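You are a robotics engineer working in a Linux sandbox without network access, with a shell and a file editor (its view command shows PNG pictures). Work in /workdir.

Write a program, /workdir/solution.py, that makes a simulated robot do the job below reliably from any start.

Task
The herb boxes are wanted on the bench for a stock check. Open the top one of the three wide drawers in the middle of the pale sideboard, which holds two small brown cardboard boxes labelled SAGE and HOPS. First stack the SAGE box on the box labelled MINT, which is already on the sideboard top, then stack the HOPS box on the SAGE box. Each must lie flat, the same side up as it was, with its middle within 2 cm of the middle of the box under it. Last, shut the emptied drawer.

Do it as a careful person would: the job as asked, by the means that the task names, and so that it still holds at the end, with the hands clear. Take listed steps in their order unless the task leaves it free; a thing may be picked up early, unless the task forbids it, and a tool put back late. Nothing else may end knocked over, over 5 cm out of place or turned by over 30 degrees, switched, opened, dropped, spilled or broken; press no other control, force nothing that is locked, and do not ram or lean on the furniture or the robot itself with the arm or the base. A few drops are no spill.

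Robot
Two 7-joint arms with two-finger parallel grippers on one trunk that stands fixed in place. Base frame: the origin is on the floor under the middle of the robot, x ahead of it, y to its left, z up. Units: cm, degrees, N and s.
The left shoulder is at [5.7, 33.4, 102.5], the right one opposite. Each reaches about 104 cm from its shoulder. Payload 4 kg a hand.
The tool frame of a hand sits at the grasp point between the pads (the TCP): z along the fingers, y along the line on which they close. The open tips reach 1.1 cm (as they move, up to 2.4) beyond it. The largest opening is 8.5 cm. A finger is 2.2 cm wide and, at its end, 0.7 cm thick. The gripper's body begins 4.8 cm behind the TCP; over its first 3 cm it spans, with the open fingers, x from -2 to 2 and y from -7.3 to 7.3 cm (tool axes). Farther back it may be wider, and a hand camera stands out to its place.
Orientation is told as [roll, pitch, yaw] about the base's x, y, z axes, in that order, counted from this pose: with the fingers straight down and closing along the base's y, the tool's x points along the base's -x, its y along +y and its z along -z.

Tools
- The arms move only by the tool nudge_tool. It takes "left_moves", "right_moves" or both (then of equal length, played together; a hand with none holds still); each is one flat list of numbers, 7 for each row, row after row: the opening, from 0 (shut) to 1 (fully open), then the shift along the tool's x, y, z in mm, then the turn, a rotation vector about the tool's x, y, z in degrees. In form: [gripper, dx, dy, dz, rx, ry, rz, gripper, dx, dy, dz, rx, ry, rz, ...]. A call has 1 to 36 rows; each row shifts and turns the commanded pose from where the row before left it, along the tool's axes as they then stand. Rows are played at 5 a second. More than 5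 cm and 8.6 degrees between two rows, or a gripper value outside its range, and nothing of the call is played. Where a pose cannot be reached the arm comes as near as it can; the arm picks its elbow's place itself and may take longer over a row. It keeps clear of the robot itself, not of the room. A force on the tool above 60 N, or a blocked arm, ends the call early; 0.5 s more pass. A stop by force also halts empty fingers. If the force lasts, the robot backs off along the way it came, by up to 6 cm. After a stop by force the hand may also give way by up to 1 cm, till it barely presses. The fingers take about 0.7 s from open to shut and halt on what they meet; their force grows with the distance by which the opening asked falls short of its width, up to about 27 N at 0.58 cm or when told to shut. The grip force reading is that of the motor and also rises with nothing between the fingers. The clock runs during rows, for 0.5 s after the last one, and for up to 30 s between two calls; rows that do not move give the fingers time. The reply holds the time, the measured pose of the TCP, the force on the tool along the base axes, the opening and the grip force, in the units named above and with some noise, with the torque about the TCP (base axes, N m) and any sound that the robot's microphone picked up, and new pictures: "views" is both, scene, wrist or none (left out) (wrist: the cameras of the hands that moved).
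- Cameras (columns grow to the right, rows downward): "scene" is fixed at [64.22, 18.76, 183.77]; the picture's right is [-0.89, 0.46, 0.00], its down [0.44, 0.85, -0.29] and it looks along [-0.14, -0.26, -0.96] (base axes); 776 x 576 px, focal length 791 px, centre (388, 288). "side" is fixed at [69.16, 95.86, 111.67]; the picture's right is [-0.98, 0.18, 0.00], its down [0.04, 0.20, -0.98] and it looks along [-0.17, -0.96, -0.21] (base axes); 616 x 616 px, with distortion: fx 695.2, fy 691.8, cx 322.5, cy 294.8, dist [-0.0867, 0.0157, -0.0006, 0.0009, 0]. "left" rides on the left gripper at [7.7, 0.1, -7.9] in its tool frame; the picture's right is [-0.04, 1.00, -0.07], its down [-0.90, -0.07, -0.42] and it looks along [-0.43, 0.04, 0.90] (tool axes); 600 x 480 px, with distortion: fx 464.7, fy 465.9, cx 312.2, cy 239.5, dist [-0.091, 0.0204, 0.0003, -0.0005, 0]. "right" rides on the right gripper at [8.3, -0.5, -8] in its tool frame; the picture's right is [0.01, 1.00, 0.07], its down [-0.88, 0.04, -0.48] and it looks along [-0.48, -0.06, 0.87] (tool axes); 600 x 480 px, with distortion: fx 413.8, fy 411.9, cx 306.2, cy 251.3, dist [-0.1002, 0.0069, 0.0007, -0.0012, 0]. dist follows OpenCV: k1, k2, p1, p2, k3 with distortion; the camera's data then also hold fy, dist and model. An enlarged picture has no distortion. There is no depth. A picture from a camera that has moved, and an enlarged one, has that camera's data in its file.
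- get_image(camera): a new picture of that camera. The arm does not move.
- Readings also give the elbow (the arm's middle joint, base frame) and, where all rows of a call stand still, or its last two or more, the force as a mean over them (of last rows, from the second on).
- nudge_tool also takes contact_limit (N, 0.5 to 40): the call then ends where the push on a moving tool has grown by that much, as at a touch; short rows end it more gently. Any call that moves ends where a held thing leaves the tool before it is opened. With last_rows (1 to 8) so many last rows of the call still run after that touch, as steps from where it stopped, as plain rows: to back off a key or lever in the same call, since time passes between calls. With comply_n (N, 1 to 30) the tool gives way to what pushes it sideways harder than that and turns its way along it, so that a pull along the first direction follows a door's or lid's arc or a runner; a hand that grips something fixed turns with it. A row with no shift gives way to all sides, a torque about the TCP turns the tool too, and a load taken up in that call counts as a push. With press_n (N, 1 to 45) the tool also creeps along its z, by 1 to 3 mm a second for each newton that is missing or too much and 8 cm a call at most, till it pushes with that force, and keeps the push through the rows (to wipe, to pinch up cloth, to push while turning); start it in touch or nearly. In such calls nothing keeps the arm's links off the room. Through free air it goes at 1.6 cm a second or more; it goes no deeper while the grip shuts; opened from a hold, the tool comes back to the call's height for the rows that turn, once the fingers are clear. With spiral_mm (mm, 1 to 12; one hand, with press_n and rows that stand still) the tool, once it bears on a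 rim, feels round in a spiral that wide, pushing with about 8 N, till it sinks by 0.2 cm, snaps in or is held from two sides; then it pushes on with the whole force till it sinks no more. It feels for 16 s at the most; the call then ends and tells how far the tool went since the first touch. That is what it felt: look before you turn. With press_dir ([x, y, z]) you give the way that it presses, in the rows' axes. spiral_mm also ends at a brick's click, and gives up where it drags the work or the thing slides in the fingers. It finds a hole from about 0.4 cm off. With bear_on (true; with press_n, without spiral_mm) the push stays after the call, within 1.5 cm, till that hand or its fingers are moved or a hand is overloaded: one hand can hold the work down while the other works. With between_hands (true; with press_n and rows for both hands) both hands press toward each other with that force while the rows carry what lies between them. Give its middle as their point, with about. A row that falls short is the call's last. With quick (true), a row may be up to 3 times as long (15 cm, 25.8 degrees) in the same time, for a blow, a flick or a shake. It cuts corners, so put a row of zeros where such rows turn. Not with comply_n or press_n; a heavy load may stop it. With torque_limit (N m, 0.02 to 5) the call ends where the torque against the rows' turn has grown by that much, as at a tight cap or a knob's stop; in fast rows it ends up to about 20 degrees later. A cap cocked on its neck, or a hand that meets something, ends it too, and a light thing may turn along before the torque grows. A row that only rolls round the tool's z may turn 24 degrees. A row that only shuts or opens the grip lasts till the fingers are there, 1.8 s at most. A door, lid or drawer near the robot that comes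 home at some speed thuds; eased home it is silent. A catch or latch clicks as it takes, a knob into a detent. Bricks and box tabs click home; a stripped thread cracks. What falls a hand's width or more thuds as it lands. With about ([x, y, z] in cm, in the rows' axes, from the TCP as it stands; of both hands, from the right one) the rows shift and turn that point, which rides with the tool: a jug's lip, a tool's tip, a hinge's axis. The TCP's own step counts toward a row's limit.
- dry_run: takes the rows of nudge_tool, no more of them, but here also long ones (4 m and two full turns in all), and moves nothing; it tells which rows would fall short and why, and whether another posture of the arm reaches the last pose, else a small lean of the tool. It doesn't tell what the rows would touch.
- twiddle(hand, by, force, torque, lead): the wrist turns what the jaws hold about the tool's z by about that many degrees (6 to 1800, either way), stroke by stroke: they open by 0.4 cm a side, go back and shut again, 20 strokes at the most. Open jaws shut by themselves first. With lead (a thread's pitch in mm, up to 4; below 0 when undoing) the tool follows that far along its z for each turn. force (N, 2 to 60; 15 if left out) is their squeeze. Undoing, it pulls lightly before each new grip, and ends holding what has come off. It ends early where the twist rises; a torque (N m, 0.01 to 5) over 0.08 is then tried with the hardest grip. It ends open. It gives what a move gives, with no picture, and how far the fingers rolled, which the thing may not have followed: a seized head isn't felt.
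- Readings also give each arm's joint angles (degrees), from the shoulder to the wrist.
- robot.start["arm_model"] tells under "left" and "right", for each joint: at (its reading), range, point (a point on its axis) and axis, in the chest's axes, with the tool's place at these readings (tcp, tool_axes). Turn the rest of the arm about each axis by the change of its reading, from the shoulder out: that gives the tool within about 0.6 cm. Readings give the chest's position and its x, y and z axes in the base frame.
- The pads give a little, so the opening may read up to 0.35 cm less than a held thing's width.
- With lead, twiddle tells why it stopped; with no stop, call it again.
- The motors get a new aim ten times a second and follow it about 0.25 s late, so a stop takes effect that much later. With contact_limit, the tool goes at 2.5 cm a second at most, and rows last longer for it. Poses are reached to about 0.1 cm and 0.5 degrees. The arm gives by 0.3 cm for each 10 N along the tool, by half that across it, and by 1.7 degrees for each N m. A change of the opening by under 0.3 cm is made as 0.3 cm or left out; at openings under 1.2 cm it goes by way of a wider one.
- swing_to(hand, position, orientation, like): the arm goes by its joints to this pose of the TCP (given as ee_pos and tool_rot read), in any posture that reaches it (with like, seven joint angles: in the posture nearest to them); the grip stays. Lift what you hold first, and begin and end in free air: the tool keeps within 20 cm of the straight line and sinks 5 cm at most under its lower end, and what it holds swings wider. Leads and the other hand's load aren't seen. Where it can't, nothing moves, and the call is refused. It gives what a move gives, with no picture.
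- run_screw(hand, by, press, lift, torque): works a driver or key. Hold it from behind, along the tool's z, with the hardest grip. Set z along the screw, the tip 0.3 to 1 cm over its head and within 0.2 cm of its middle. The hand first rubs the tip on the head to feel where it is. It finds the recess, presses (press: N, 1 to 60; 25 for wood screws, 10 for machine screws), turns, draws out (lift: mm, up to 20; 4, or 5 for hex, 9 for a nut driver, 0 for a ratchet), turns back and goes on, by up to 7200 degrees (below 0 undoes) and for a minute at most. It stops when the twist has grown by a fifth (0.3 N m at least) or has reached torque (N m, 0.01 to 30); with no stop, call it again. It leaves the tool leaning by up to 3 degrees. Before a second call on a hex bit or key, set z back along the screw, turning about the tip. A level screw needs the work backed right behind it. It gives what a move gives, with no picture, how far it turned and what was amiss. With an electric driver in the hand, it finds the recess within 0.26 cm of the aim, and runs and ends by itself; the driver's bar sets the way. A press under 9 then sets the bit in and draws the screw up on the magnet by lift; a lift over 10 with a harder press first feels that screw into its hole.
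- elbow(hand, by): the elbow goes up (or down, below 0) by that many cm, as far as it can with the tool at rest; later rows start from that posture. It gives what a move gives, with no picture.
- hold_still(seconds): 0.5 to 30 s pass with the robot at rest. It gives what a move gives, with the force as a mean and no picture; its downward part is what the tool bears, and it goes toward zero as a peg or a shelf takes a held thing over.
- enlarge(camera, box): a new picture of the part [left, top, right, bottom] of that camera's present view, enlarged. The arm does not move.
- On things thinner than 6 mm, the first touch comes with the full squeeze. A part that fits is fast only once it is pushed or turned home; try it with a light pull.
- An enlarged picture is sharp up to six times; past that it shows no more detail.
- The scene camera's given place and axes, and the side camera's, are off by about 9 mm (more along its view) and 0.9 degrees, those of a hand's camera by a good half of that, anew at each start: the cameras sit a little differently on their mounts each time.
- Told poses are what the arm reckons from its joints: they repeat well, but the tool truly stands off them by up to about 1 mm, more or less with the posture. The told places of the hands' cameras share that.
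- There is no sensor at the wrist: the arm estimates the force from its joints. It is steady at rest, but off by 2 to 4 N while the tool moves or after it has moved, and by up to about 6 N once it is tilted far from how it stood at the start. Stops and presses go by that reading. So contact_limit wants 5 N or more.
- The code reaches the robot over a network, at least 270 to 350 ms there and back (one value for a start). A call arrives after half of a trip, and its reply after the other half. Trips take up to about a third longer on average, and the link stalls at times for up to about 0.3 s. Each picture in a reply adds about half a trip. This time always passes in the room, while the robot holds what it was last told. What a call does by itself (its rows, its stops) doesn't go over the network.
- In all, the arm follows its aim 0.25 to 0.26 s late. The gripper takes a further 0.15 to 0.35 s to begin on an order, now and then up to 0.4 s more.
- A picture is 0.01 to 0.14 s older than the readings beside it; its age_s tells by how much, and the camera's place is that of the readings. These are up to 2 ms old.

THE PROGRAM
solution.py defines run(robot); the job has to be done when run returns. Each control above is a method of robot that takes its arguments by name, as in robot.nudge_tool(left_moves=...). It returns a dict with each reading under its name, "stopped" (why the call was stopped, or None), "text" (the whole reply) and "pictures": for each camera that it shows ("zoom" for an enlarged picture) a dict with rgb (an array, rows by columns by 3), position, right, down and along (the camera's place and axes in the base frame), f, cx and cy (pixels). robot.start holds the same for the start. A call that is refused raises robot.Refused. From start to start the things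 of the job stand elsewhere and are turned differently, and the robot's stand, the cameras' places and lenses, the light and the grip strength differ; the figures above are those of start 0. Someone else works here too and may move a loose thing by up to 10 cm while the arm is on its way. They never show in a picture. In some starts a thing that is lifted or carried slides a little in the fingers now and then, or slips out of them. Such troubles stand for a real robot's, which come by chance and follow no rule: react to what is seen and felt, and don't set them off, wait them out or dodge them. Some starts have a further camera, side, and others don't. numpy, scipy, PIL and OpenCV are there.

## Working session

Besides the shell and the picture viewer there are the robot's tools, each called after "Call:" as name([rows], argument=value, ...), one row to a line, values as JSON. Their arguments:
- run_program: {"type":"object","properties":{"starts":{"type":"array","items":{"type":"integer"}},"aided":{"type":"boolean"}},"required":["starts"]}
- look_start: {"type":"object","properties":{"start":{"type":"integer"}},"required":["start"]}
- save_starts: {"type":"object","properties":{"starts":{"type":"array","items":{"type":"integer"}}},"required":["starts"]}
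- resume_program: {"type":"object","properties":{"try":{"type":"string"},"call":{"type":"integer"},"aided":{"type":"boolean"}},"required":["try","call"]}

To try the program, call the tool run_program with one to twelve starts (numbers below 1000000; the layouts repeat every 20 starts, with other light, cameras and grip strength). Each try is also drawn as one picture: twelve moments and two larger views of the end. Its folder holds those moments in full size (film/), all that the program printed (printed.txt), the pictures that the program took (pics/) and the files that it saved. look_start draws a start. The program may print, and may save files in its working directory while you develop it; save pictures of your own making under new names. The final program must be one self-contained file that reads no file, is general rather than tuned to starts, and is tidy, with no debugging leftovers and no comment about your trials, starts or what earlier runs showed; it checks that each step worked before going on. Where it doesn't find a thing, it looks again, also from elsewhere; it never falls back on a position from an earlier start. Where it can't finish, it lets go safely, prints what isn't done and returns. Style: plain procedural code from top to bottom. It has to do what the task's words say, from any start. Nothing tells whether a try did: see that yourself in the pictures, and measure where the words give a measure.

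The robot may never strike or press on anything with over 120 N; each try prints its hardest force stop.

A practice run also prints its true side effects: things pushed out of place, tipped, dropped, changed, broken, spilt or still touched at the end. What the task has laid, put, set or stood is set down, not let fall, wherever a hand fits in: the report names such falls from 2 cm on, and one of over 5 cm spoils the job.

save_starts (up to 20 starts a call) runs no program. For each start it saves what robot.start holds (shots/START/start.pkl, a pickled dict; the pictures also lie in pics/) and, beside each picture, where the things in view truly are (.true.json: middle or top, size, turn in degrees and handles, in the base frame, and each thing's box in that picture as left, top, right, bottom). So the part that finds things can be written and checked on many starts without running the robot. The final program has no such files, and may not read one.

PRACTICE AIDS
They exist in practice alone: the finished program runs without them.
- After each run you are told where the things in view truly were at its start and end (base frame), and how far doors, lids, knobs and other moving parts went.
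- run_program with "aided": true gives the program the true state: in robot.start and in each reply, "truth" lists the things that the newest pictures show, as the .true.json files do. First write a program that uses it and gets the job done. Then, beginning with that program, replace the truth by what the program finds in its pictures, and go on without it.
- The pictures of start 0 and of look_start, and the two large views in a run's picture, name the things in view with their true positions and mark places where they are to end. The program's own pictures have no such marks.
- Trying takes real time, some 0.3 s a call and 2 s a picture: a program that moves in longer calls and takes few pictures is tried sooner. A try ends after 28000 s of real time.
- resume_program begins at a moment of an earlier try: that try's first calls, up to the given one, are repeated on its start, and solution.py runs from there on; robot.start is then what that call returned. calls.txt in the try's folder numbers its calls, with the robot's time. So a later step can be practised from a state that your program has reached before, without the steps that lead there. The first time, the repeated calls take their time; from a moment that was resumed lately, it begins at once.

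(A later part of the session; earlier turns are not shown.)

```bash
cd /workdir && cat src/30_see.py src/35_outline.py
```

```text
# ---------------------------------------------------------------- pictures

def as_view(hand, picture):
    told = shift(*picture["position"])
    told[:3, :3] = np.array([picture["right"], picture["down"], picture["along"]]).T
    return {"hand": hand, "told": told, "rgb": picture["rgb"], "log": np.log(picture["rgb"].astype(np.float32) + 10),
            "focal": np.array([picture["f"], picture.get("fy", picture["f"])]),
            "centre": np.array([picture["cx"], picture["cy"]]) - 0.5, "dist": picture.get("dist", np.zeros(5))}


def camera(view):
    """The camera's pose, with the measured error of its mount taken out."""
    return view["told"] @ state["mount"][view["hand"]]


def project(view, points):
    """Pixel places and depths of base-frame points. Points far outside the view get the pixel -1000."""
    seen = apply(inverse(camera(view)), points)
    depth = np.maximum(seen[..., 2], 0.1)
    x, y = seen[..., 0] / depth, seen[..., 1] / depth
    k1, k2, p1, p2, k3 = view["dist"]
    r2 = x * x + y * y
    radial = 1 + r2 * (k1 + r2 * (k2 + r2 * k3))
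    bent = np.stack([x * radial + 2 * p1 * x * y + p2 * (r2 + 2 * x * x),
                     y * radial + 2 * p2 * x * y + p1 * (r2 + 2 * y * y)], axis=-1)
    return np.where((r2 < 1.8)[..., None], bent * view["focal"] + view["centre"], -1000), depth


def in_picture(view, pixels, margin=0):
    return np.all((pixels >= margin) & (pixels <= np.array(view["rgb"].shape[1::-1]) - 1 - margin), axis=-1)


def sample(image, pixels):
    """The image's values at these pixel places."""
    flat = pixels.reshape(-1, 2).astype(np.float32)
    padded = np.resize(flat, (len(flat) // 1000 + 1, 1000, 2))
    values = cv2.remap(image, padded, None, cv2.INTER_LINEAR, borderMode=cv2.BORDER_REPLICATE)
    return values.reshape(-1, *image.shape[2:])[:len(flat)].reshape(*pixels.shape[:-1], *image.shape[2:])


def blur(image, sigma):
    return cv2.GaussianBlur(image, (0, 0), float(sigma))


def look(hand):
    return as_view(hand, state["robot"].get_image(camera=hand)["pictures"][hand])


def look_closely(hand, point, radius=7.0):
    """An enlarged picture of what lies round the point; the whole picture if that is out of view."""
    view = dict(state["lens"][hand], told=tool(hand) @ state["bracket"][hand])
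    pixel, depth = project(view, point)
    if not in_picture(view, pixel, 10):
        return look(hand)
    half = max(40.0, radius * view["focal"][0] / depth)
    box = np.clip([pixel - half, pixel + half], 0, view["rgb"].shape[1::-1]).astype(int)
    return as_view(hand, state["robot"].enlarge(camera=hand, box=box.ravel().tolist())["pictures"]["zoom"])


def grid(*axes):
    return np.stack(np.meshgrid(*axes, indexing="ij"), axis=-1)


# ---------------------------------------------------------------- finding knobs

def knob_evidence(view, points):
    """For each point, how much the picture shows a knob-sized spot on plain ground there (0 to 1)."""
    radii = 4 * 1.3 ** np.arange(9)
    if "spots" not in view:
        ground = np.log(cv2.medianBlur(np.ascontiguousarray(view["rgb"]), 101).astype(np.float32) + 10)
        odd = np.clip((np.abs(blur(view["log"], 0.7) - ground).max(axis=2) - 0.22) / 0.35, 0, 1)
        view["spots"] = np.array([np.maximum(blur(odd, 0.6 * r) - 1.3 * blur(odd, 1.8 * r), 0) * 2 for r in radii])
    pixels, depth = project(view, points)
    size = np.interp(view["focal"][0] * KNOB_WIDTH / 2 / depth, radii, np.arange(len(radii)))
    return ndimage.map_coordinates(view["spots"], [size, pixels[..., 1], pixels[..., 0]], order=1)


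def guess_sideboard(views):
    """The sideboard's pose and the drawer's opening that put the five knobs on the most knob-like spots."""
    corner, cell = np.array([25.0, -65.0, 10.0]), 0.8
    points = corner + cell * grid(range(95), range(163), range(90))
    evidence = sum(knob_evidence(view, points) for view in views)
    peaks = np.argwhere((evidence == ndimage.maximum_filter(evidence, 5)) & (evidence > 0.3 * evidence.max()))
    peaks = peaks[np.argsort(-evidence[tuple(peaks.T)])[:60]]
    tops = (corner + cell * (peaks[:, None] + grid(*[(-1, 0, 1)] * 3).reshape(-1, 3))).reshape(-1, 3)
    best = (0, None, None)
    for yaw, opening in itertools.product(np.arange(-20, 21, 1.5), np.arange(0, 25, 0.7)):
        offsets = apply(turn(z=yaw), np.r_[[[0, 0, 0]], OTHER_KNOBS + [opening, 0, 0]])
        cells = (tops[:, None] + offsets - corner) / cell
        scores = np.sqrt(ndimage.map_coordinates(evidence, cells.transpose(2, 0, 1), order=1)).sum(axis=1)
        if len(scores) and scores.max() > best[0]:
            best = scores.max(), shift(*tops[scores.argmax()]) @ turn(z=yaw) @ shift(opening), opening
    return best[1:]


def knob_pixel(view, point, reach=1.3):
    """Where the middle of the knob's head near this point lies in the picture, by its outline; or None."""
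    sight = state["board"][:3, :3].T @ (point - camera(view)[:3, 3])
    radii = np.array([0.9, KNOB_WIDTH / 2, KNOB_WIDTH / 2])
    across = np.linalg.svd([sight / radii])[2][1:]
    angles = np.linspace(0, 2 * np.pi, 40, endpoint=False)
    outline = point + (np.c_[np.cos(angles), np.sin(angles)] @ across * radii) @ state["board"][:3, :3].T
    middle, depth = project(view, point)
    scale = view["focal"][0] / depth
    if not in_picture(view, middle, 2.2 * scale):
        return None
    rim = project(view, outline)[0] - middle
    outward = rim / np.linalg.norm(rim, axis=1)[:, None] * max(1.2, 0.12 * scale)
    tried = middle + grid(*[np.linspace(-reach, reach, 61) * scale] * 2).reshape(-1, 1, 2)
    blue = blur(view["log"][..., 2], max(0.6, 0.04 * scale))
    step = sample(blue, tried + rim + outward) - sample(blue, tried + rim - outward)
    scores = np.tanh(np.maximum(step, -0.5 * step) / 0.25).mean(axis=1)
    return tried[scores.argmax(), 0] if scores.max() > 0.5 else None


def knob_places(board, opening):
    return apply(board, np.r_[[[-opening, 0, 0]], OTHER_KNOBS])


def fit_sideboard(views, keep_height=False):
    """Refines the sideboard's pose and the drawer's opening; tells whether enough knobs agree with them."""
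    board, opening = state["board"], state["open"]
    found = [(view, index, knob_pixel(view, point))
             for view in views for index, point in enumerate(knob_places(board, opening))]
    found = [sighting for sighting in found if sighting[2] is not None]
    if len(found) < 6:
        return False

    def misses(change):
        knobs = knob_places(board @ shift(*change[:3]) @ turn(z=change[3]), opening + change[4])
        return np.concatenate([miss(view, knobs[index], pixel) for view, index, pixel in found])

    play = np.array([50, 50, 0.01 if keep_height else 50, 50, 50])
    fit = least_squares(misses, np.zeros(5), bounds=(-play, play), loss="soft_l1", f_scale=0.25)
    state["board"], state["open"] = board @ shift(*fit.x[:3]) @ turn(z=fit.x[3]), opening + fit.x[4]
    agreeing = [index for (_, index, _), off in zip(found, fit.fun.reshape(-1, 2)) if np.linalg.norm(off) < 1.2]
    return agreeing.count(0) >= 2 and len(set(agreeing)) >= 4 and len(agreeing) >= 6


def miss(view, point, pixel):
    """By how many cm the pixel's line of sight passes the point."""
    expected, depth = project(view, point)
    return (pixel - expected) * depth / view["focal"]


# ---------------------------------------------------------------- reading labels

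def label_points():
    """A millimetre grid on the labelled face, rows from the lettering's top down, in the box's frame."""
    return grid((24.5 - np.arange(50)) / 10, (np.arange(70) - 34.5) / 10, [BOX[2] / 2])[:, :, 0][..., [1, 0, 2]]


def label_layers(name):
    """How much paper and how much ink there is at each of the label points."""
    paper = np.clip((np.array(LABEL) / 2 - np.abs(label_points()[..., :2])) * 10 + 0.5, 0, 1).prod(axis=2)
    ink = np.zeros_like(paper)
    for art, top, left in (LETTERING[name], 15, 11), (SMALL_PRINT, 30, 19):
        shades = np.array([[".:+#".index(mark) / 3 for mark in line] for line in art.split()])
        ink[top:top + len(shades), left:left + shades.shape[1]] = shades
    return paper.astype(np.float32), ink.astype(np.float32)


def detail(image, fine, coarse):
    return blur(image, fine) - blur(image, coarse)


def likeness(a, b):
    a, b = a - a.mean(), b - b.mean()
    return float((a * b).sum() / (np.linalg.norm(a) * np.linalg.norm(b) + 1e-9))


def label_brightness(view, point):
    """The picture's green and blue, in which paper stands out from card, smoothed to the label grid."""
    scale = view["focal"][0] / max(project(view, point)[1], 8.0)
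    return blur(view["log"][..., 1:].mean(axis=2), max(0.3, 0.04 * scale))


def spot_labels(view, area, height, names):
    """Rough poses of boxes whose level labels show in this area (x from, x to, y from, y to) at this height."""
    middle = state["board"] @ shift(np.mean(area[:2]), np.mean(area[2:]), height)
    half = np.hypot(area[1] - area[0], area[3] - area[2]) / 2 + 4.5
    ticks = np.arange(-half, half, 0.2)
    plane = grid(-ticks, ticks, [0.0])[:, :, 0][..., [1, 0, 2]]
    centres = (plane[12:-12, 17:-17] + 0.0)
    image = label_brightness(view, middle[:3, 3])
    patterns = {}
    for name in names:
        paper, ink = label_layers(name)
        patterns[name] = detail(cv2.resize(0.5 * paper - ink, (35, 25), interpolation=cv2.INTER_AREA), 0.8, 3)
    guesses = []
    for yaw in range(0, 360, 8):
        frame = middle @ turn(z=yaw)
        flat = detail(sample(image, project(view, apply(frame, plane))[0]), 0.8, 3)
        place = on_board(apply(frame, centres))
        allowed = np.all((place[..., :2] > area[0::2]) & (place[..., :2] < area[1::2]), axis=-1)
        allowed &= cv2.blur(flat * flat, (35, 25))[12:-12, 17:-17] > 0.01**2
        for name, pattern in patterns.items():
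            scores = cv2.matchTemplate(flat, pattern, cv2.TM_CCOEFF_NORMED) * allowed
            peak = np.unravel_index(scores.argmax(), scores.shape)
            guesses.append((scores[peak], name, frame @ shift(*centres[peak]) @ shift(z=-BOX[2] / 2)))
    kept = []
    for score, name, pose in sorted(guesses, key=lambda guess: -guess[0]):
        same = [other for other_name, other in kept if other_name == name]
        if score > 0.4 and len(same) < 3 and all(distance(pose, other) > 3 for other in same):
            kept.append((name, pose))
    return kept


def read_label(view, name, guess, again=True):
    """The pose of the named box, by aligning its label near the guess; None if the label there isn't this one."""
    points = label_points()
    paper, ink = label_layers(name)
    image = label_brightness(view, guess[:3, 3])
    face = shift(z=BOX[2] / 2)

    def moved(change):
        return guess @ face @ shift(*change[:3]) @ turn(*change[3:] * 10) @ inverse(face)

    def patch(change):
        return sample(image, project(view, apply(moved(change), points))[0])

    change = np.zeros(6)
    for fine, coarse, firmness in (2.5, 8, 0.1), (1.2, 5, 0.03), (0.7, 4, 0.015):
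        layers = np.linalg.qr(np.c_[detail(paper, fine, coarse).ravel(), detail(ink, fine, coarse).ravel()])[0]

        def unexplained(change):
            seen = detail(patch(change), fine, coarse).ravel()
            seen = seen / (np.linalg.norm(seen) + 1e-6)
            return np.r_[seen - layers @ (layers.T @ seen), firmness * change[2:5]]

        def slopes(change):
            return np.array([unexplained(change + d) - unexplained(change - d) for d in np.eye(6) * 0.02]).T / 0.04

        fit = least_squares(unexplained, change, slopes, max_nfev=15)
        change = fit.x
    word = np.s_[13:29, 9:61]
    seen = -detail(patch(change), 0.7, 2.5)[word]
    match = {other: likeness(seen, detail(label_layers(other)[1], 0.9, 2.5)[word]) for other in LETTERING}
    state["last"] = np.round([2 * fit.cost, *match.values()], 2)  # DEV
    if match[name] < 0.6 or match[name] < max(match.values()) or fit.cost > 0.3:
        return None
    return read_label(view, name, moved(change), False) if again and abs(change[2]) > 0.7 else moved(change)


def find_labels(view, area, height, names):
    """The poses of those of the named boxes that lie label up in this area with their tops near this height."""
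    found = {}
    for name, guess in spot_labels(view, area, height, names):
        if name not in found and (pose := read_label(view, name, guess)) is not None:
            found[name] = pose if lean(pose) < 9 else truly_tilted(view, name, pose)
    return found


def truly_tilted(view, name, box):
    """Of the two tilts at which a label looks nearly the same, the box's pose whose edges the picture shows."""
    middle = apply(box, [0, 0, BOX[2] / 2])
    sight = middle - camera(view)[:3, 3]
    mirrored = shift(*middle) @ turn(*180 * sight / np.linalg.norm(sight)) @ shift(*-middle) @ box @ turn(z=180)
    poses = np.array([pose for guess in (box, mirrored) if (pose := read_label(view, name, guess)) is not None] or [box])
    return poses[outline_scores(view, edge_maps(view, middle, 0.25, []), poses).argmax()]


# ---------------------------------------------------------------- finding a box whose label doesn't show

def edge_maps(view, point, spread, masked):
    """For twelve directions, how clearly such an edge passes within spread (cm at the point) of each pixel."""
    rows, columns = np.gradient(blur(view["log"], 0.9), axis=(0, 1))
    free = np.ones(view["log"].shape[:2], np.float32)
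    for box in masked:
        pixels = project(view, apply(box, CORNERS * 1.04))[0]
        if pixels.min() > -1000:
            cv2.fillConvexPoly(free, cv2.convexHull(pixels.astype(np.int32)), 0)
    reach = max(1, round(spread * view["focal"][0] / max(project(view, point)[1], 10)))
    maps = []
    for angle in np.arange(12) * np.pi / 12:
        cosine, sine = np.cos(angle), np.sin(angle)
        y, x = np.mgrid[-6:7, -6:7]
        streak = np.exp(-((x * cosine + y * sine) / 5) ** 2 - ((y * cosine - x * sine) / 0.7) ** 2)
        across, along = (np.linalg.norm(cv2.filter2D(slope, -1, streak / streak.sum()), axis=2)
                         for slope in (rows * cosine - columns * sine, columns * cosine + rows * sine))
        sharp = across - 2 * along - 0.7 * blur(across, 4) - 0.003
        clear = np.tanh(np.maximum(sharp, 0) / 0.015) * free
        maps.append(blur(ndimage.maximum_filter(clear, 2 * reach - 1), 0.7 * reach))
    return np.array(maps)


def outline_scores(view, maps, boxes):
    """For each of these poses, the share of a box's visible edges that the picture shows."""
    pixels = project(view, CORNERS @ boxes[:, :3, :3].transpose(0, 2, 1) + boxes[:, None, :3, 3])[0]
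    start, span = pixels[:, EDGES[:, 0]], pixels[:, EDGES[:, 1]] - pixels[:, EDGES[:, 0]]
    eye = np.einsum("nij,ni->nj", boxes[:, :3, :3], camera(view)[:3, 3] - boxes[:, :3, 3])
    visible = np.any(np.sign(CORNERS[EDGES].sum(axis=1)) * eye[:, None] > BOX / 2 + 1, axis=2)
    direction = np.rint(np.arctan2(span[..., 1], span[..., 0]) * 12 / np.pi).astype(int) % 12
    places = np.rint(start + span * np.linspace(0.1, 0.9, 6)[:, None, None, None]).astype(int)
    inside = in_picture(view, places, 3)
    shown = maps[direction, places[..., 1] * inside, places[..., 0] * inside] * inside
    lengths = visible * np.linalg.norm(span, axis=2)
    return (shown.mean(axis=0) * lengths).sum(axis=1) / (lengths.sum(axis=1) + 1e-6)


def joint_scores(views, maps, boxes):
    """The outline scores in those two pictures that show each pose best."""
    return np.sort([outline_scores(*seen, boxes) for seen in zip(views, maps)], axis=0)[-2:].mean(axis=0)


def can_rest(box, others, slack):
    """Whether the box comes this near to lying on a level, or to leaning from it on the room or the other boxes."""
    points = apply(box, block_points(box_block(), 1.5))
    raised = points[points[:, 2] > foot(box) + 2]
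    propped = min(gaps(on_board(raised), room_blocks()).min(), gap_to_boxes(points, others)) < slack
    return abs(rise_to_level(box)) < slack and (propped or lean(box) < 10 * slack)


def fit_outline(views, guesses, others, masked=()):
    """The box near one of the guesses whose edges the pictures show best, and how well (0 to 1)."""
    chance = np.random.default_rng(0)
    tries = [(0.0, guess, leaning) for guess in guesses for leaning in (0, 1)]
    for spread, keep in (0.5, 12), (0.25, 6), (0.08, 1):
        maps = [edge_maps(view, guesses[0][:3, 3], spread, masked) for view in views]
        for index, (_, box, leaning) in enumerate(tries):
            for size in spread * np.repeat([1.5, 1, 0.5], 1 + 2 * leaning):
                changes = chance.normal(size=(400, 6)) * size * [1, 1, leaning, 16 * leaning, 16 * leaning, 12]
                changes[0] = 0
                boxes = np.tile(box, (len(changes), 1, 1))
                boxes[:, :3, 3] += changes[:, :3]
                boxes[:, :3, :3] = Rotation.from_rotvec(changes[:, 3:], degrees=True).as_matrix() @ box[:3, :3]
                scores = joint_scores(views, maps, boxes)
                scores[np.linalg.norm(boxes[:, :3, 3] - tries[index][1][:3, 3], axis=1) > 4 * spread] = 0
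                box = boxes[scores.argmax()]
            tries[index] = (scores.max() - 0.06 * leaning) * (not leaning or can_rest(box, others, 1 + spread)), box, leaning
        tries = sorted(tries, key=lambda entry: -entry[0])[:keep]
    return tries[0][1], tries[0][0]


def spot_outline(views, area, level, others):
    """The pose of a further box that lies on any of its faces in this area at this level; or None."""
    spots = apply(state["board"], grid(np.arange(*area[:2], 0.8), np.arange(*area[2:], 0.8), [level]).reshape(-1, 3))
    maps = [edge_maps(view, spots.mean(axis=0), 0.5, others) for view in views]
    guesses = []
    for lie, yaw in itertools.product((turn(), turn(x=90), turn(y=90)), range(0, 180, 10)):
        boxes = np.tile(turn(z=yaw) @ lie, (len(spots), 1, 1))
        boxes[:, :3, 3] = spots - [0, 0, foot(lie)]
        scores = joint_scores(views, maps, boxes)
        guesses.append((scores.max(), boxes[scores.argmax()]))
    guesses = [box for _, box in sorted(guesses, key=lambda entry: -entry[0])[:20]]
    box, score = fit_outline(views, guesses, others, masked=others)
    dbg("outline", show(box), round(score, 2))  # DEV
    if score < 0.5:
        return None
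    return max(box, box @ turn(x=180), key=lambda way_round: sum(label_shows(view, way_round) for view in views))


def label_shows(view, box):
    """Above zero if pale paper shows where this pose has its label, below zero if bare card does."""
    points, paper = apply(box, label_points()), label_layers("MINT")[0] > 0.5
    sight = camera(view)[:3, 3] - points.mean(axis=(0, 1))
    blue = sample(view["log"][..., 2], project(view, points)[0])
    facing = max(0.0, sight @ box[:3, 2] / np.linalg.norm(sight))
    return facing**2 * (np.percentile(blue[paper], 65) - np.median(blue[~paper]) - 0.18)
```

```bash
cd /workdir && cat src/40_find.py src/50_plan.py
```

```text
# ---------------------------------------------------------------- getting to know the place

def find_sideboard():
    """Finds the sideboard roughly by its knobs, from further places if the first pictures don't show it."""
    views = [state["lens"][hand] for hand in SIDE]
    for aside, yaw, tilt in (22, -15, 8), (30, -35, 20), (20, 10, 0), (None, None, None):
        board, opening = guess_sideboard(views)
        if board is not None:
            state.update(board=board, open=opening)
            if fit_sideboard(views):
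                return
            del state["board"]
        for hand in SIDE if aside else ():
            goal = tool_pose([33, aside * SIDE[hand], 114], yaw * SIDE[hand], tilt, (20 - yaw) * SIDE[hand])
            joints = posture(hand, goal)
            if joints is not None and swing(hand, goal, joints):
                views.append(look(hand))
    raise Stuck("the sideboard's knobs were not found")


def stand_by(hand):
    """Puts this hand to the side, where its camera overlooks the sideboard's top."""
    side = SIDE[hand]
    for x, spin in itertools.product((-12, -18, -24), (180, 160, 200)):
        if travel(hand, state["board"] @ tool_pose([x, 36 * side, 46], -50 * side, 68, spin)):
            return
    raise Stuck(f"the {hand} hand found no way to the side")


def face_point(hand, point, away, tilt, spin, yaw=0.0):
    """Points the hand's camera at the point, as nearly from this distance and side as the arm can."""
    toward = point - state["shoulder"][hand]
    ahead = np.degrees(np.arctan2(toward[1], toward[0])) / 2
    changes = sorted(itertools.product((0, 5, 10, 16, 22), (0, 10, -10, 20, 30, 40), (0, 20, -20, 40, -40)),
                     key=lambda change: 1.5 * change[0] + abs(change[1]) + 0.5 * abs(change[2]))
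    for farther, flatter, spun in changes:
        sight = np.array([-0.3, 0, 0.954])
        goal = tool_pose(point, ahead + yaw, tilt + flatter, spin + spun)
        goal = goal @ shift(*-(state["bracket"][hand][:3, 3] + (away + farther) * sight))
        if goal[2, :3] @ sight > -0.45 or posture(hand, goal) is None:
            continue
        if clearance(hand, [goal], hand_points(WIDEST), state["boxes"].values()) > 4 and travel(hand, goal):
            return True
    return False


def fit_mounts(sightings):
    """Finds the cameras' mount errors that make the sightings of one level box agree; gives the box or None."""
    rough = levelled(camera(sightings[0][0]) @ sightings[0][1])

    def unpack(values):
        mounts = {hand: shift(*v[:3]) @ turn(*v[3:]) for hand, v in zip(SIDE, values[5:].reshape(2, 6))}
        return rough @ shift(*values[:3]) @ turn(z=values[3]), mounts

    def disagreement(values):
        box, mounts = unpack(values)
        terms = [values[4:5] / 0.01, values[5:] / 0.4]
        for view, seen in sightings:
            pose = view["told"] @ mounts[view["hand"]]
            off = apply(inverse(pose), box[:3, 3]) - seen[:3, 3] * (1 + values[4])
            sight = seen[:3, 3] / np.linalg.norm(seen[:3, 3])
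            terms += [(off - 0.5 * sight * (off @ sight)) / 0.07, turn_between(box, pose @ seen) / [1.2, 1.2, 0.3]]
        return np.concatenate(terms)

    fit = least_squares(disagreement, np.zeros(17))
    dbg("mounts", fit.x[4:], "res", np.abs(fit.fun[13:]).reshape(-1, 6).max(1))  # DEV
    if np.abs(fit.fun[13:]).max() > 6:
        return None
    box, state["mount"] = unpack(fit.x)
    return box


def calibrate(hand):
    """Looks at the MINT label from several sides, to measure where it is and how the hands' cameras really sit."""
    for view, level in overviews(drawer_too=False):
        box = labels_at(view, level, ["MINT"]).get("MINT")
        if box is None:
            continue
        state["boxes"]["MINT"] = box
        views = []
        for away, tilt, spin in (28, 5, 0), (22, 25, 90), (30, 55, 180), (24, 25, 260):
            if face_point(hand, box[:3, 3], away, tilt, spin * SIDE[hand]):
                views.append(look_closely(hand, box[:3, 3]))
        travel(hand, over_knobs(hand))
        views.append(look_closely(OTHER[hand], box[:3, 3], 9))
        sightings = [(view, inverse(camera(view)) @ pose) for view in views
                     if (pose := track_label(view, "MINT", box)) is not None]
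        hands = [view["hand"] for view, _ in sightings]
        if hands.count(hand) >= 3 and OTHER[hand] in hands and (box := fit_mounts(sightings)) is not None:
            state["boxes"]["MINT"] = box
            return
    raise Stuck("the MINT box could not be measured")


def over_knobs(hand):
    return state["board"] @ tool_pose([-20, 0, 40], 0, 8, 10 * SIDE[hand])


def knob_grasp():
    return state["board"] @ tool_pose([-state["open"] - 0.1, 0, 0.1], 0, 40)


def measure_sideboard(hand):
    """Measures the sideboard again with the calibrated camera, from afar and from near the knob."""
    state["board"][2, 3] = foot(state["boxes"]["MINT"]) - TOP_Z
    views = []
    for aside in 0, 6, -6:
        for goal in over_knobs(hand), knob_grasp() @ shift(z=-12):
            if travel(hand, goal @ shift(y=aside)):
                views.append(look(hand))
        fit_sideboard(views, keep_height=True)
        if fit_sideboard(views, keep_height=True):
            return
    raise Stuck("the sideboard's knobs could not be measured")


# ---------------------------------------------------------------- keeping track of the boxes

def upright(box):
    """A frame along the box's edges whose z is the one most nearly up, and the box's size along its axes."""
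    up = np.abs(box[2, :3]).argmax()
    first, second = [axis for axis in range(3) if axis != up]
    frame = box.copy()
    frame[:3, 0], frame[:3, 2] = box[:3, first], box[:3, up] * np.sign(box[2, up])
    frame[:3, 1] = np.cross(frame[:3, 2], frame[:3, 0])
    return frame, BOX[[first, second, up]]


def lean(box):
    return np.degrees(np.arccos(min(1.0, np.abs(box[2, :3]).max())))


def levelled(box):
    frame = upright(box)[0]
    return shift(*box[:3, 3]) @ turn(z=heading(frame)) @ inverse(frame) @ box


def foot(box):
    """The height of the box's lowest corner, in the base frame."""
    return box[2, 3] - np.abs(box[2, :3]) @ BOX / 2


def in_drawer(box):
    return on_board(box[:3, 3])[2] < FRONT_TOP_Z


def rise_to_level(box):
    """How far over the box's foot the nearest level is: the drawer's floor, the top, or a box's top on either."""
    levels = state["board"][2, 3] + np.add.outer([FLOOR_Z, TOP_Z], BOX[2] * np.arange(3)).ravel()
    return min(levels - foot(box), key=abs)


def settled(view, box):
    """The seen box laid flat and moved along the line of sight onto the level that it rests on, if it is near one."""
    if lean(box) > 9:
        return box
    box = levelled(box)
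    rise, sight = rise_to_level(box), apply(box, [0, 0, BOX[2] / 2]) - camera(view)[:3, 3]
    along = sight * rise * sight[2] / (sight[2] ** 2 + 20**2)  # from afar, the range is what is least sure
    return shift(*along[:2], rise) @ box if abs(rise) < 1 + abs(sight[2]) / 70 else box


def track_label(view, name, box, reach=4.0):
    """The pose of the named box, whose label should show within reach of where it was; or None."""
    pose = read_label(view, name, box)
    if pose is None and box[2, 2] > 0.9:
        x, y, z = on_board(apply(box, [0, 0, BOX[2] / 2]))
        pose = find_labels(view, (x - reach, x + reach, y - reach, y + reach), z, [name]).get(name)
    dbg("track", name, view["hand"], None if pose is None else show(pose), state.get("last"))  # DEV
    return pose


def track_box(view, name):
    """The named box's pose near where it was, by its label or else by its edges; or None."""
    box = state["boxes"][name]
    if apply(inverse(box), camera(view)[:3, 3])[2] > BOX[2]:
        for way_round in turn(), turn(z=180):
            if (pose := track_label(view, name, box @ way_round)) is not None:
                return settled(view, pose @ way_round)
    pose, score = fit_outline([view], [box], other_boxes(name))
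    dbg("track outline", show(pose), round(score, 2))  # DEV
    return settled(view, pose) if score > 0.55 else None


def still_there(name):
    """Whether the watching hand's camera shows the box's label where it was."""
    box = state["boxes"][name]
    view = look_closely(OTHER[state["hand"]], box[:3, 3], 10)
    pose = track_label(view, name, box)
    return pose is not None and distance(settled(view, pose), box) < 0.8


def overviews(drawer_too):
    """Pictures of the drawer's floor and the sideboard's top, each with that level, from one place after another."""
    hand, board = state["hand"], state["board"]
    if drawer_too:
        travel(hand, board @ tool_pose([15 - state["open"], 0, 24], 0, -6, 10 * SIDE[hand]))
        grip(hand, WIDEST)
        yield look(hand), FLOOR_Z
    yield look_closely(OTHER[hand], apply(board, [15, 3, TOP_Z + 4]), 19), TOP_Z
    for point, tilt, spin in (([-8, 0, FLOOR_Z], 45, 0), ([12, 4, TOP_Z], 10, 0), ([16, 2, TOP_Z], 55, 180),
                              ([-20, 0, FLOOR_Z], 0, 0), ([16, 18, TOP_Z], 55, 180), ([16, -14, TOP_Z], 55, 180)):
        if (drawer_too or point[2] == TOP_Z) and face_point(hand, apply(board, point), 38, tilt, spin):
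            yield look(hand), point[2]


def area_at(level):
    if level == TOP_Z:
        return TOP_EDGE_X, 40, -22, 30
    return INSIDE_X[0] + 1.5 - state["open"], INSIDE_X[1] - 1.5 - state["open"], 1.5 - INSIDE_Y, INSIDE_Y - 1.5


def labels_at(view, level, names):
    """The poses of those of the named boxes that lie label up on this level, or on other boxes there."""
    found = {}
    for layers in 1, 2, 3:
        if missing := [name for name in names if name not in found]:
            found.update(find_labels(view, area_at(level), level + layers * BOX[2], missing))
    return found


def with_hidden(found):
    """The found boxes, and those that are known to lie under them."""
    found, known = dict(found), state["boxes"]
    for name in sorted(set(known) - set(found), key=lambda name: -known[name][2, 3]):
        for upper, pose in list(found.items()):
            if covers(pose, known[name]):
                found[name] = known[name]
            elif upper in known and covers(known[upper], known[name]) and abs(pose[2, 3] - known[upper][2, 3]) < 1:
                found[name] = pose @ inverse(known[upper]) @ known[name]
    return found


def take_stock(skip=0):
    """Brings the poses of all three boxes up to date, leaving out so many of the usual views; tells if it could."""
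    labelled, views = state.pop("close_up", {}), {FLOOR_Z: [], TOP_Z: []}
    for view, level in itertools.islice(overviews(drawer_too=True), skip, None):
        views[level].append(view)
        missing = [name for name in LETTERING if name not in labelled]
        labelled.update({name: settled(view, box) for name, box in labels_at(view, level, missing).items()})
        found = with_hidden(labelled)
        while len(found) < 3 and len(views[level]) > 1:
            box = spot_outline(views[level], area_at(level), level, found.values())
            if box is None:
                break
            found[next(name for name in LETTERING if name not in found)] = settled(view, box)
        if len(found) == 3:
            dbg("stock", {n: show(b) for n, b in found.items()})  # DEV
            state["boxes"] = found
            return True
    return False


def other_boxes(name):
    return [box for other, box in state["boxes"].items() if other != name]


def covers(upper, lower):
    return 1.5 < upper[2, 3] - lower[2, 3] < 7 and np.linalg.norm(upper[:2, 3] - lower[:2, 3]) < 4.5


def rests_on(name, under):
    upper, lower = state["boxes"][name], state["boxes"][under]
    return (upper[2, 2] > 0.99 and abs(upper[2, 3] - lower[2, 3] - BOX[2]) < 1
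            and np.linalg.norm(upper[:2, 3] - lower[:2, 3]) < 1.2)


# ---------------------------------------------------------------- planning to move a box

def grasps(hand, box, others):
    """The ways in which the hand can take the box, the best first."""
    frame, size = upright(box)
    options = []
    for quarter, pitch, end in itertools.product(range(4), range(-75, 46, 15), (0, -1, 1)):
        length, width = size[quarter % 2], size[1 - quarter % 2]
        slide = end * min(1.2, length / 2 - GRIP_DEPTH)
        sine, cosine = np.sin(np.radians(pitch)), np.cos(np.radians(pitch))
        # The box's nearest corner must stay out of the knuckles.
        back = max(0, length / 2 * abs(sine) + slide * sine + GRIP_DEPTH * cosine - 2.3)
        pose = (frame @ turn(z=90 * quarter) @ shift(slide, 0, size[2] / 2 - GRIP_DEPTH)
                @ turn(y=-pitch) @ FINGERS_DOWN @ shift(z=-back))
        if stretch(hand, pose) > 72:
            continue
        cost = 3.5 * (width > 7) + (pitch / 40) ** 2 + 1.5 * (pitch > 30) + 0.6 * abs(slide) + 2 * times_tried(pose)
        for play, extra in (2.6, 0), (1.3, 1.2):
            opening = min(WIDEST, width + play)
            room = clearance(hand, [pose, pose @ shift(z=-3), pose @ shift(z=-6)], hand_points(opening), others,
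                             foot(box))
            if room > 0.45:
                options.append({"cost": cost + extra + 3 * max(0, 1.6 - room), "pose": pose, "opening": opening,
                                "width": width, "held": inverse(pose) @ box})
            if room > 1.2 or width > 7:
                break
    return sorted(options, key=lambda option: option["cost"])


def times_tried(pose):
    """How often about this pose, of the hand or of a box set aside, has been tried without getting on."""
    return sum(distance(pose, other) < 2 and np.linalg.norm(turn_between(pose, other)) < 20
               for other in state["tried"])


def way_down(hand, pose, points, others, height):
    """The way by which the hand comes to the pose from this height, and goes back; or None."""
    near = pose @ shift(z=-6)
    x, y, _ = on_board(near[:3, 3])
    tops = [(x, y), (min(x, 12), y)]
    if in_drawer(pose):
        tops = [(np.clip(x, rim + 5 - state["open"], -rim), y * part) for rim in (9, 13) for part in (1, 0.7, 0.3)]
    ways = []
    for x, y in tops:
        top = standing_at(pose, [*apply(state["board"], [x, y, 0])[:2], max(height, near[2, 3] + 2)])
        ways.append((clearance(hand, steps_along([near, top], 3)[1:] + [top], points, others), [top, near, pose]))
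    room, way = max(ways, key=lambda option: min(option[0], 2.5))
    return way if room > 0.7 else None


def plan_lift(hand, grasp, box, others):
    """The way down to this grasp, and the arm's joint angles once it is back up with the box; or two Nones."""
    pose, load = grasp["pose"], apply(grasp["held"], block_points(box_block()))
    highest = max([2 * other[2, 3] - foot(other) for other in others] + [state["board"][2, 3] + TOP_Z])
    way = way_down(hand, pose, np.r_[hand_points(grasp["opening"]), load], others, highest + 3 + pose[2, 3] - foot(box))
    if not way or clearance(hand, [pose @ shift(z=-2), pose @ shift(z=-4)], load, others, foot(box)) < -0.25:
        return None, None
    joints = posture(hand, way[0])
    return way, None if joints is None else follow(hand, joints, steps_along(way + way[1::-1], 3))


def way_across(hand, joints, start, place, points, others):
    """The low way by which the loaded hand gets from the start to just over the place; or None."""
    hover = shift(z=HOVER) @ place
    for rise in 0, 5:
        high = standing_at(hover, [*hover[:2, 3], max(hover[2, 3], start[2, 3]) + rise])
        way = [standing_at(start, [*start[:2, 3], high[2, 3]]), high, hover]
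        steps = steps_along([start, *way], 3)
        if follow(hand, joints, steps + [place]) is not None and clearance(hand, steps, points, others) > 1.2:
            return way
    return None


def plan_move(hand, name, goals):
    """The best grasp and path that put the box into one of the goals, given as (cost, pose); or None."""
    box, others = state["boxes"][name], other_boxes(name)
    pairs = []
    for grasp, (cost, goal) in itertools.product(grasps(hand, box, others), goals):
        place = goal @ inverse(grasp["held"])
        if place[2, 2] < -0.2 and stretch(hand, shift(z=HOVER) @ place) < 72:
            cost += np.linalg.norm(turn_between(box, goal)) / 120 + 0.3 * max(0, stretch(hand, place) - 68)
            pairs.append((cost + grasp["cost"] + 2 * (1 + place[2, 2]), grasp, goal, place))
    best = None
    for cost, grasp, goal, place in sorted(pairs, key=lambda pair: pair[0]):
        if best and cost >= best["total"]:
            break
        if "way" not in grasp:
            grasp["way"], grasp["joints"] = plan_lift(hand, grasp, box, others)
        if grasp["joints"] is None:
            continue
        leaving = [shift(z=3) @ place, place, place @ shift(z=-3), place @ shift(z=-7)]
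        room = clearance(hand, leaving, hand_points(min(WIDEST, grasp["width"] + 1.8)), others, foot(goal))
        cost += 2 * max(0, 1.2 - room)
        if room < 0.45 or (best and cost >= best["total"]):
            continue
        loaded = np.r_[hand_points(grasp["width"]), apply(grasp["held"], block_points(box_block()))]
        if carry := way_across(hand, grasp["joints"], grasp["way"][0], place, loaded, others):
            best = dict(grasp, total=cost, goal=goal, place=place, carry=carry)
    dbg("plan", name, best and (round(best["total"], 2), best["width"], best["opening"], show(best["pose"]), "held", show(best["held"]), "goal", show(best["goal"])))  # DEV
    return best


def goals_on(under):
    """Poses on the middle of this box, the squarer with it the cheaper."""
    return [(2.5 * abs(np.sin(np.radians(yaw))) ** 0.7, under @ shift(z=BOX[2]) @ turn(z=yaw))
            for yaw in range(0, 360, 15)]


def free_spots(name, level):
    """Points on the sideboard's top or the drawer's floor where this box would be easy to get at, the best first."""
    middle, reach = ([7.5, 6, level], 12) if level == TOP_Z else ([2 - state["open"] / 2, 0, level], 6)
    offsets = grid([0, 5], np.arange(-reach, reach + 1, 3), [0]).reshape(-1, 3)
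    spots = apply(state["board"], middle + offsets)
    room = np.min([np.linalg.norm(spots - other[:3, 3], axis=1) for other in other_boxes(name)], axis=0)
    return spots[np.argsort(0.2 * np.linalg.norm(offsets, axis=1) - np.minimum(room, 14))]


def awkwardness(hand, box, others):
    """How ill the box lies for taking it again. A box on its side is righted by a slanting grasp from its label."""
    ahead = (box[:3, 3] - state["shoulder"][hand])[:2]
    _, across, label = ahead @ box[:2, :3] / np.linalg.norm(ahead)
    if abs(box[2, 2]) > 0.5:
        return 2 * abs(across)
    slanting = tool_pose(box[:3, 3] + [0, 0, 1.5], np.degrees(np.arctan2(-box[1, 2], -box[0, 2])), 45)
    free = stretch(hand, slanting) < 69 and clearance(hand, [slanting], hand_points(WIDEST), others, foot(box)) > 1
    return np.arccos(-0.999 * label) * (1 if free else 2.5) + (0 if free else 7)


def goals_aside(hand, name):
    """Poses on free spots, the cheaper the nearer the label is to facing up and the easier the box is to take."""
    box, goals = state["boxes"][name], []
    for cost, lie in LIES:
        if lie[2, :3] @ box[2, :3] < 0.7 and not 0.3 < lie[2, 2] - box[2, 2] < 1.5:
            continue
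        spots = [*free_spots(name, TOP_Z)[:4], *free_spots(name, FLOOR_Z)[:2 if cost else 0]]
        for (rank, spot), yaw in itertools.product(enumerate(spots), range(0, 360, 15)):
            goal = shift(*spot) @ shift(z=-foot(lie)) @ turn(z=yaw) @ lie
            if distance(goal, box) > 4 or np.linalg.norm(turn_between(goal, box)) > 25:
                goals.append((cost + 0.3 * rank + awkwardness(hand, goal, other_boxes(name)) + 3 * times_tried(goal), goal))
    return goals


def slides(hand, name):
    """Level shifts that the box has room for, those first that bring it nearest to a free spot."""
    box = state["boxes"][name]
    spot = free_spots(name, FLOOR_Z if in_drawer(box) else TOP_Z)[0]
    moves = [shift(*apply(turn(z=yaw), [length, 0, 0])) for yaw in range(0, 360, 15) for length in (4, 8, 12)]
    for move in sorted(moves, key=lambda move: np.linalg.norm((move @ box)[:3, 3] - spot)):
        room = clearance(hand, steps_along([box, move @ box], 2), block_points(box_block()), other_boxes(name),
                         foot(box) - 0.5)
        if room > 0 and (in_drawer(box) or on_board((move @ box)[:3, 3])[0] > TOP_EDGE_X + 4):
            yield move


def plan_slide(hand, name):
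    """The way by which the shut fingertips come down on the box and slide it toward a free spot; or None."""
    box, others, points = state["boxes"][name], other_boxes(name), hand_points(0)
    frame, size = upright(box)
    touches = []
    for tilt, yaw, spin in itertools.product(range(0, 76, 15), range(-180, 180, 30), (0, 180)):
        pose = tool_pose([0, 0, 0], heading(state["board"]) + yaw, tilt, spin)
        placed = apply(pose, points)
        tip = placed[placed[:, 2] < placed[:, 2].min() + 0.05].mean(axis=0)
        pose = standing_at(pose, apply(frame, [0, 0, size[2] / 2]) - tip)
        way = stretch(hand, pose) < 72 and way_down(hand, pose, points, others, state["board"][2, 3] + TOP_Z + 8)
        if way and (joints := posture(hand, way[0])) is not None:
            touches.append((tilt / 200 + times_tried(pose), way, joints))
    for move in itertools.islice(slides(hand, name), 12):
        best = 0.4, None
        for cost, (top, near, pose), joints in touches:
            sliding = steps_along([near, pose, move @ pose, move @ pose @ shift(z=-4)], 3)
            merit = min(2.5, clearance(hand, sliding, points, others, foot(box))) - cost
            if merit > best[0] and follow(hand, joints, steps_along([top, near], 3) + sliding) is not None:
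                best = merit, [top, near, pose, move @ pose]
        if best[1]:
            dbg("slide", name, best[0], show(best[1][2]), show(best[1][3]))  # DEV
            return best[1]
    return None
```

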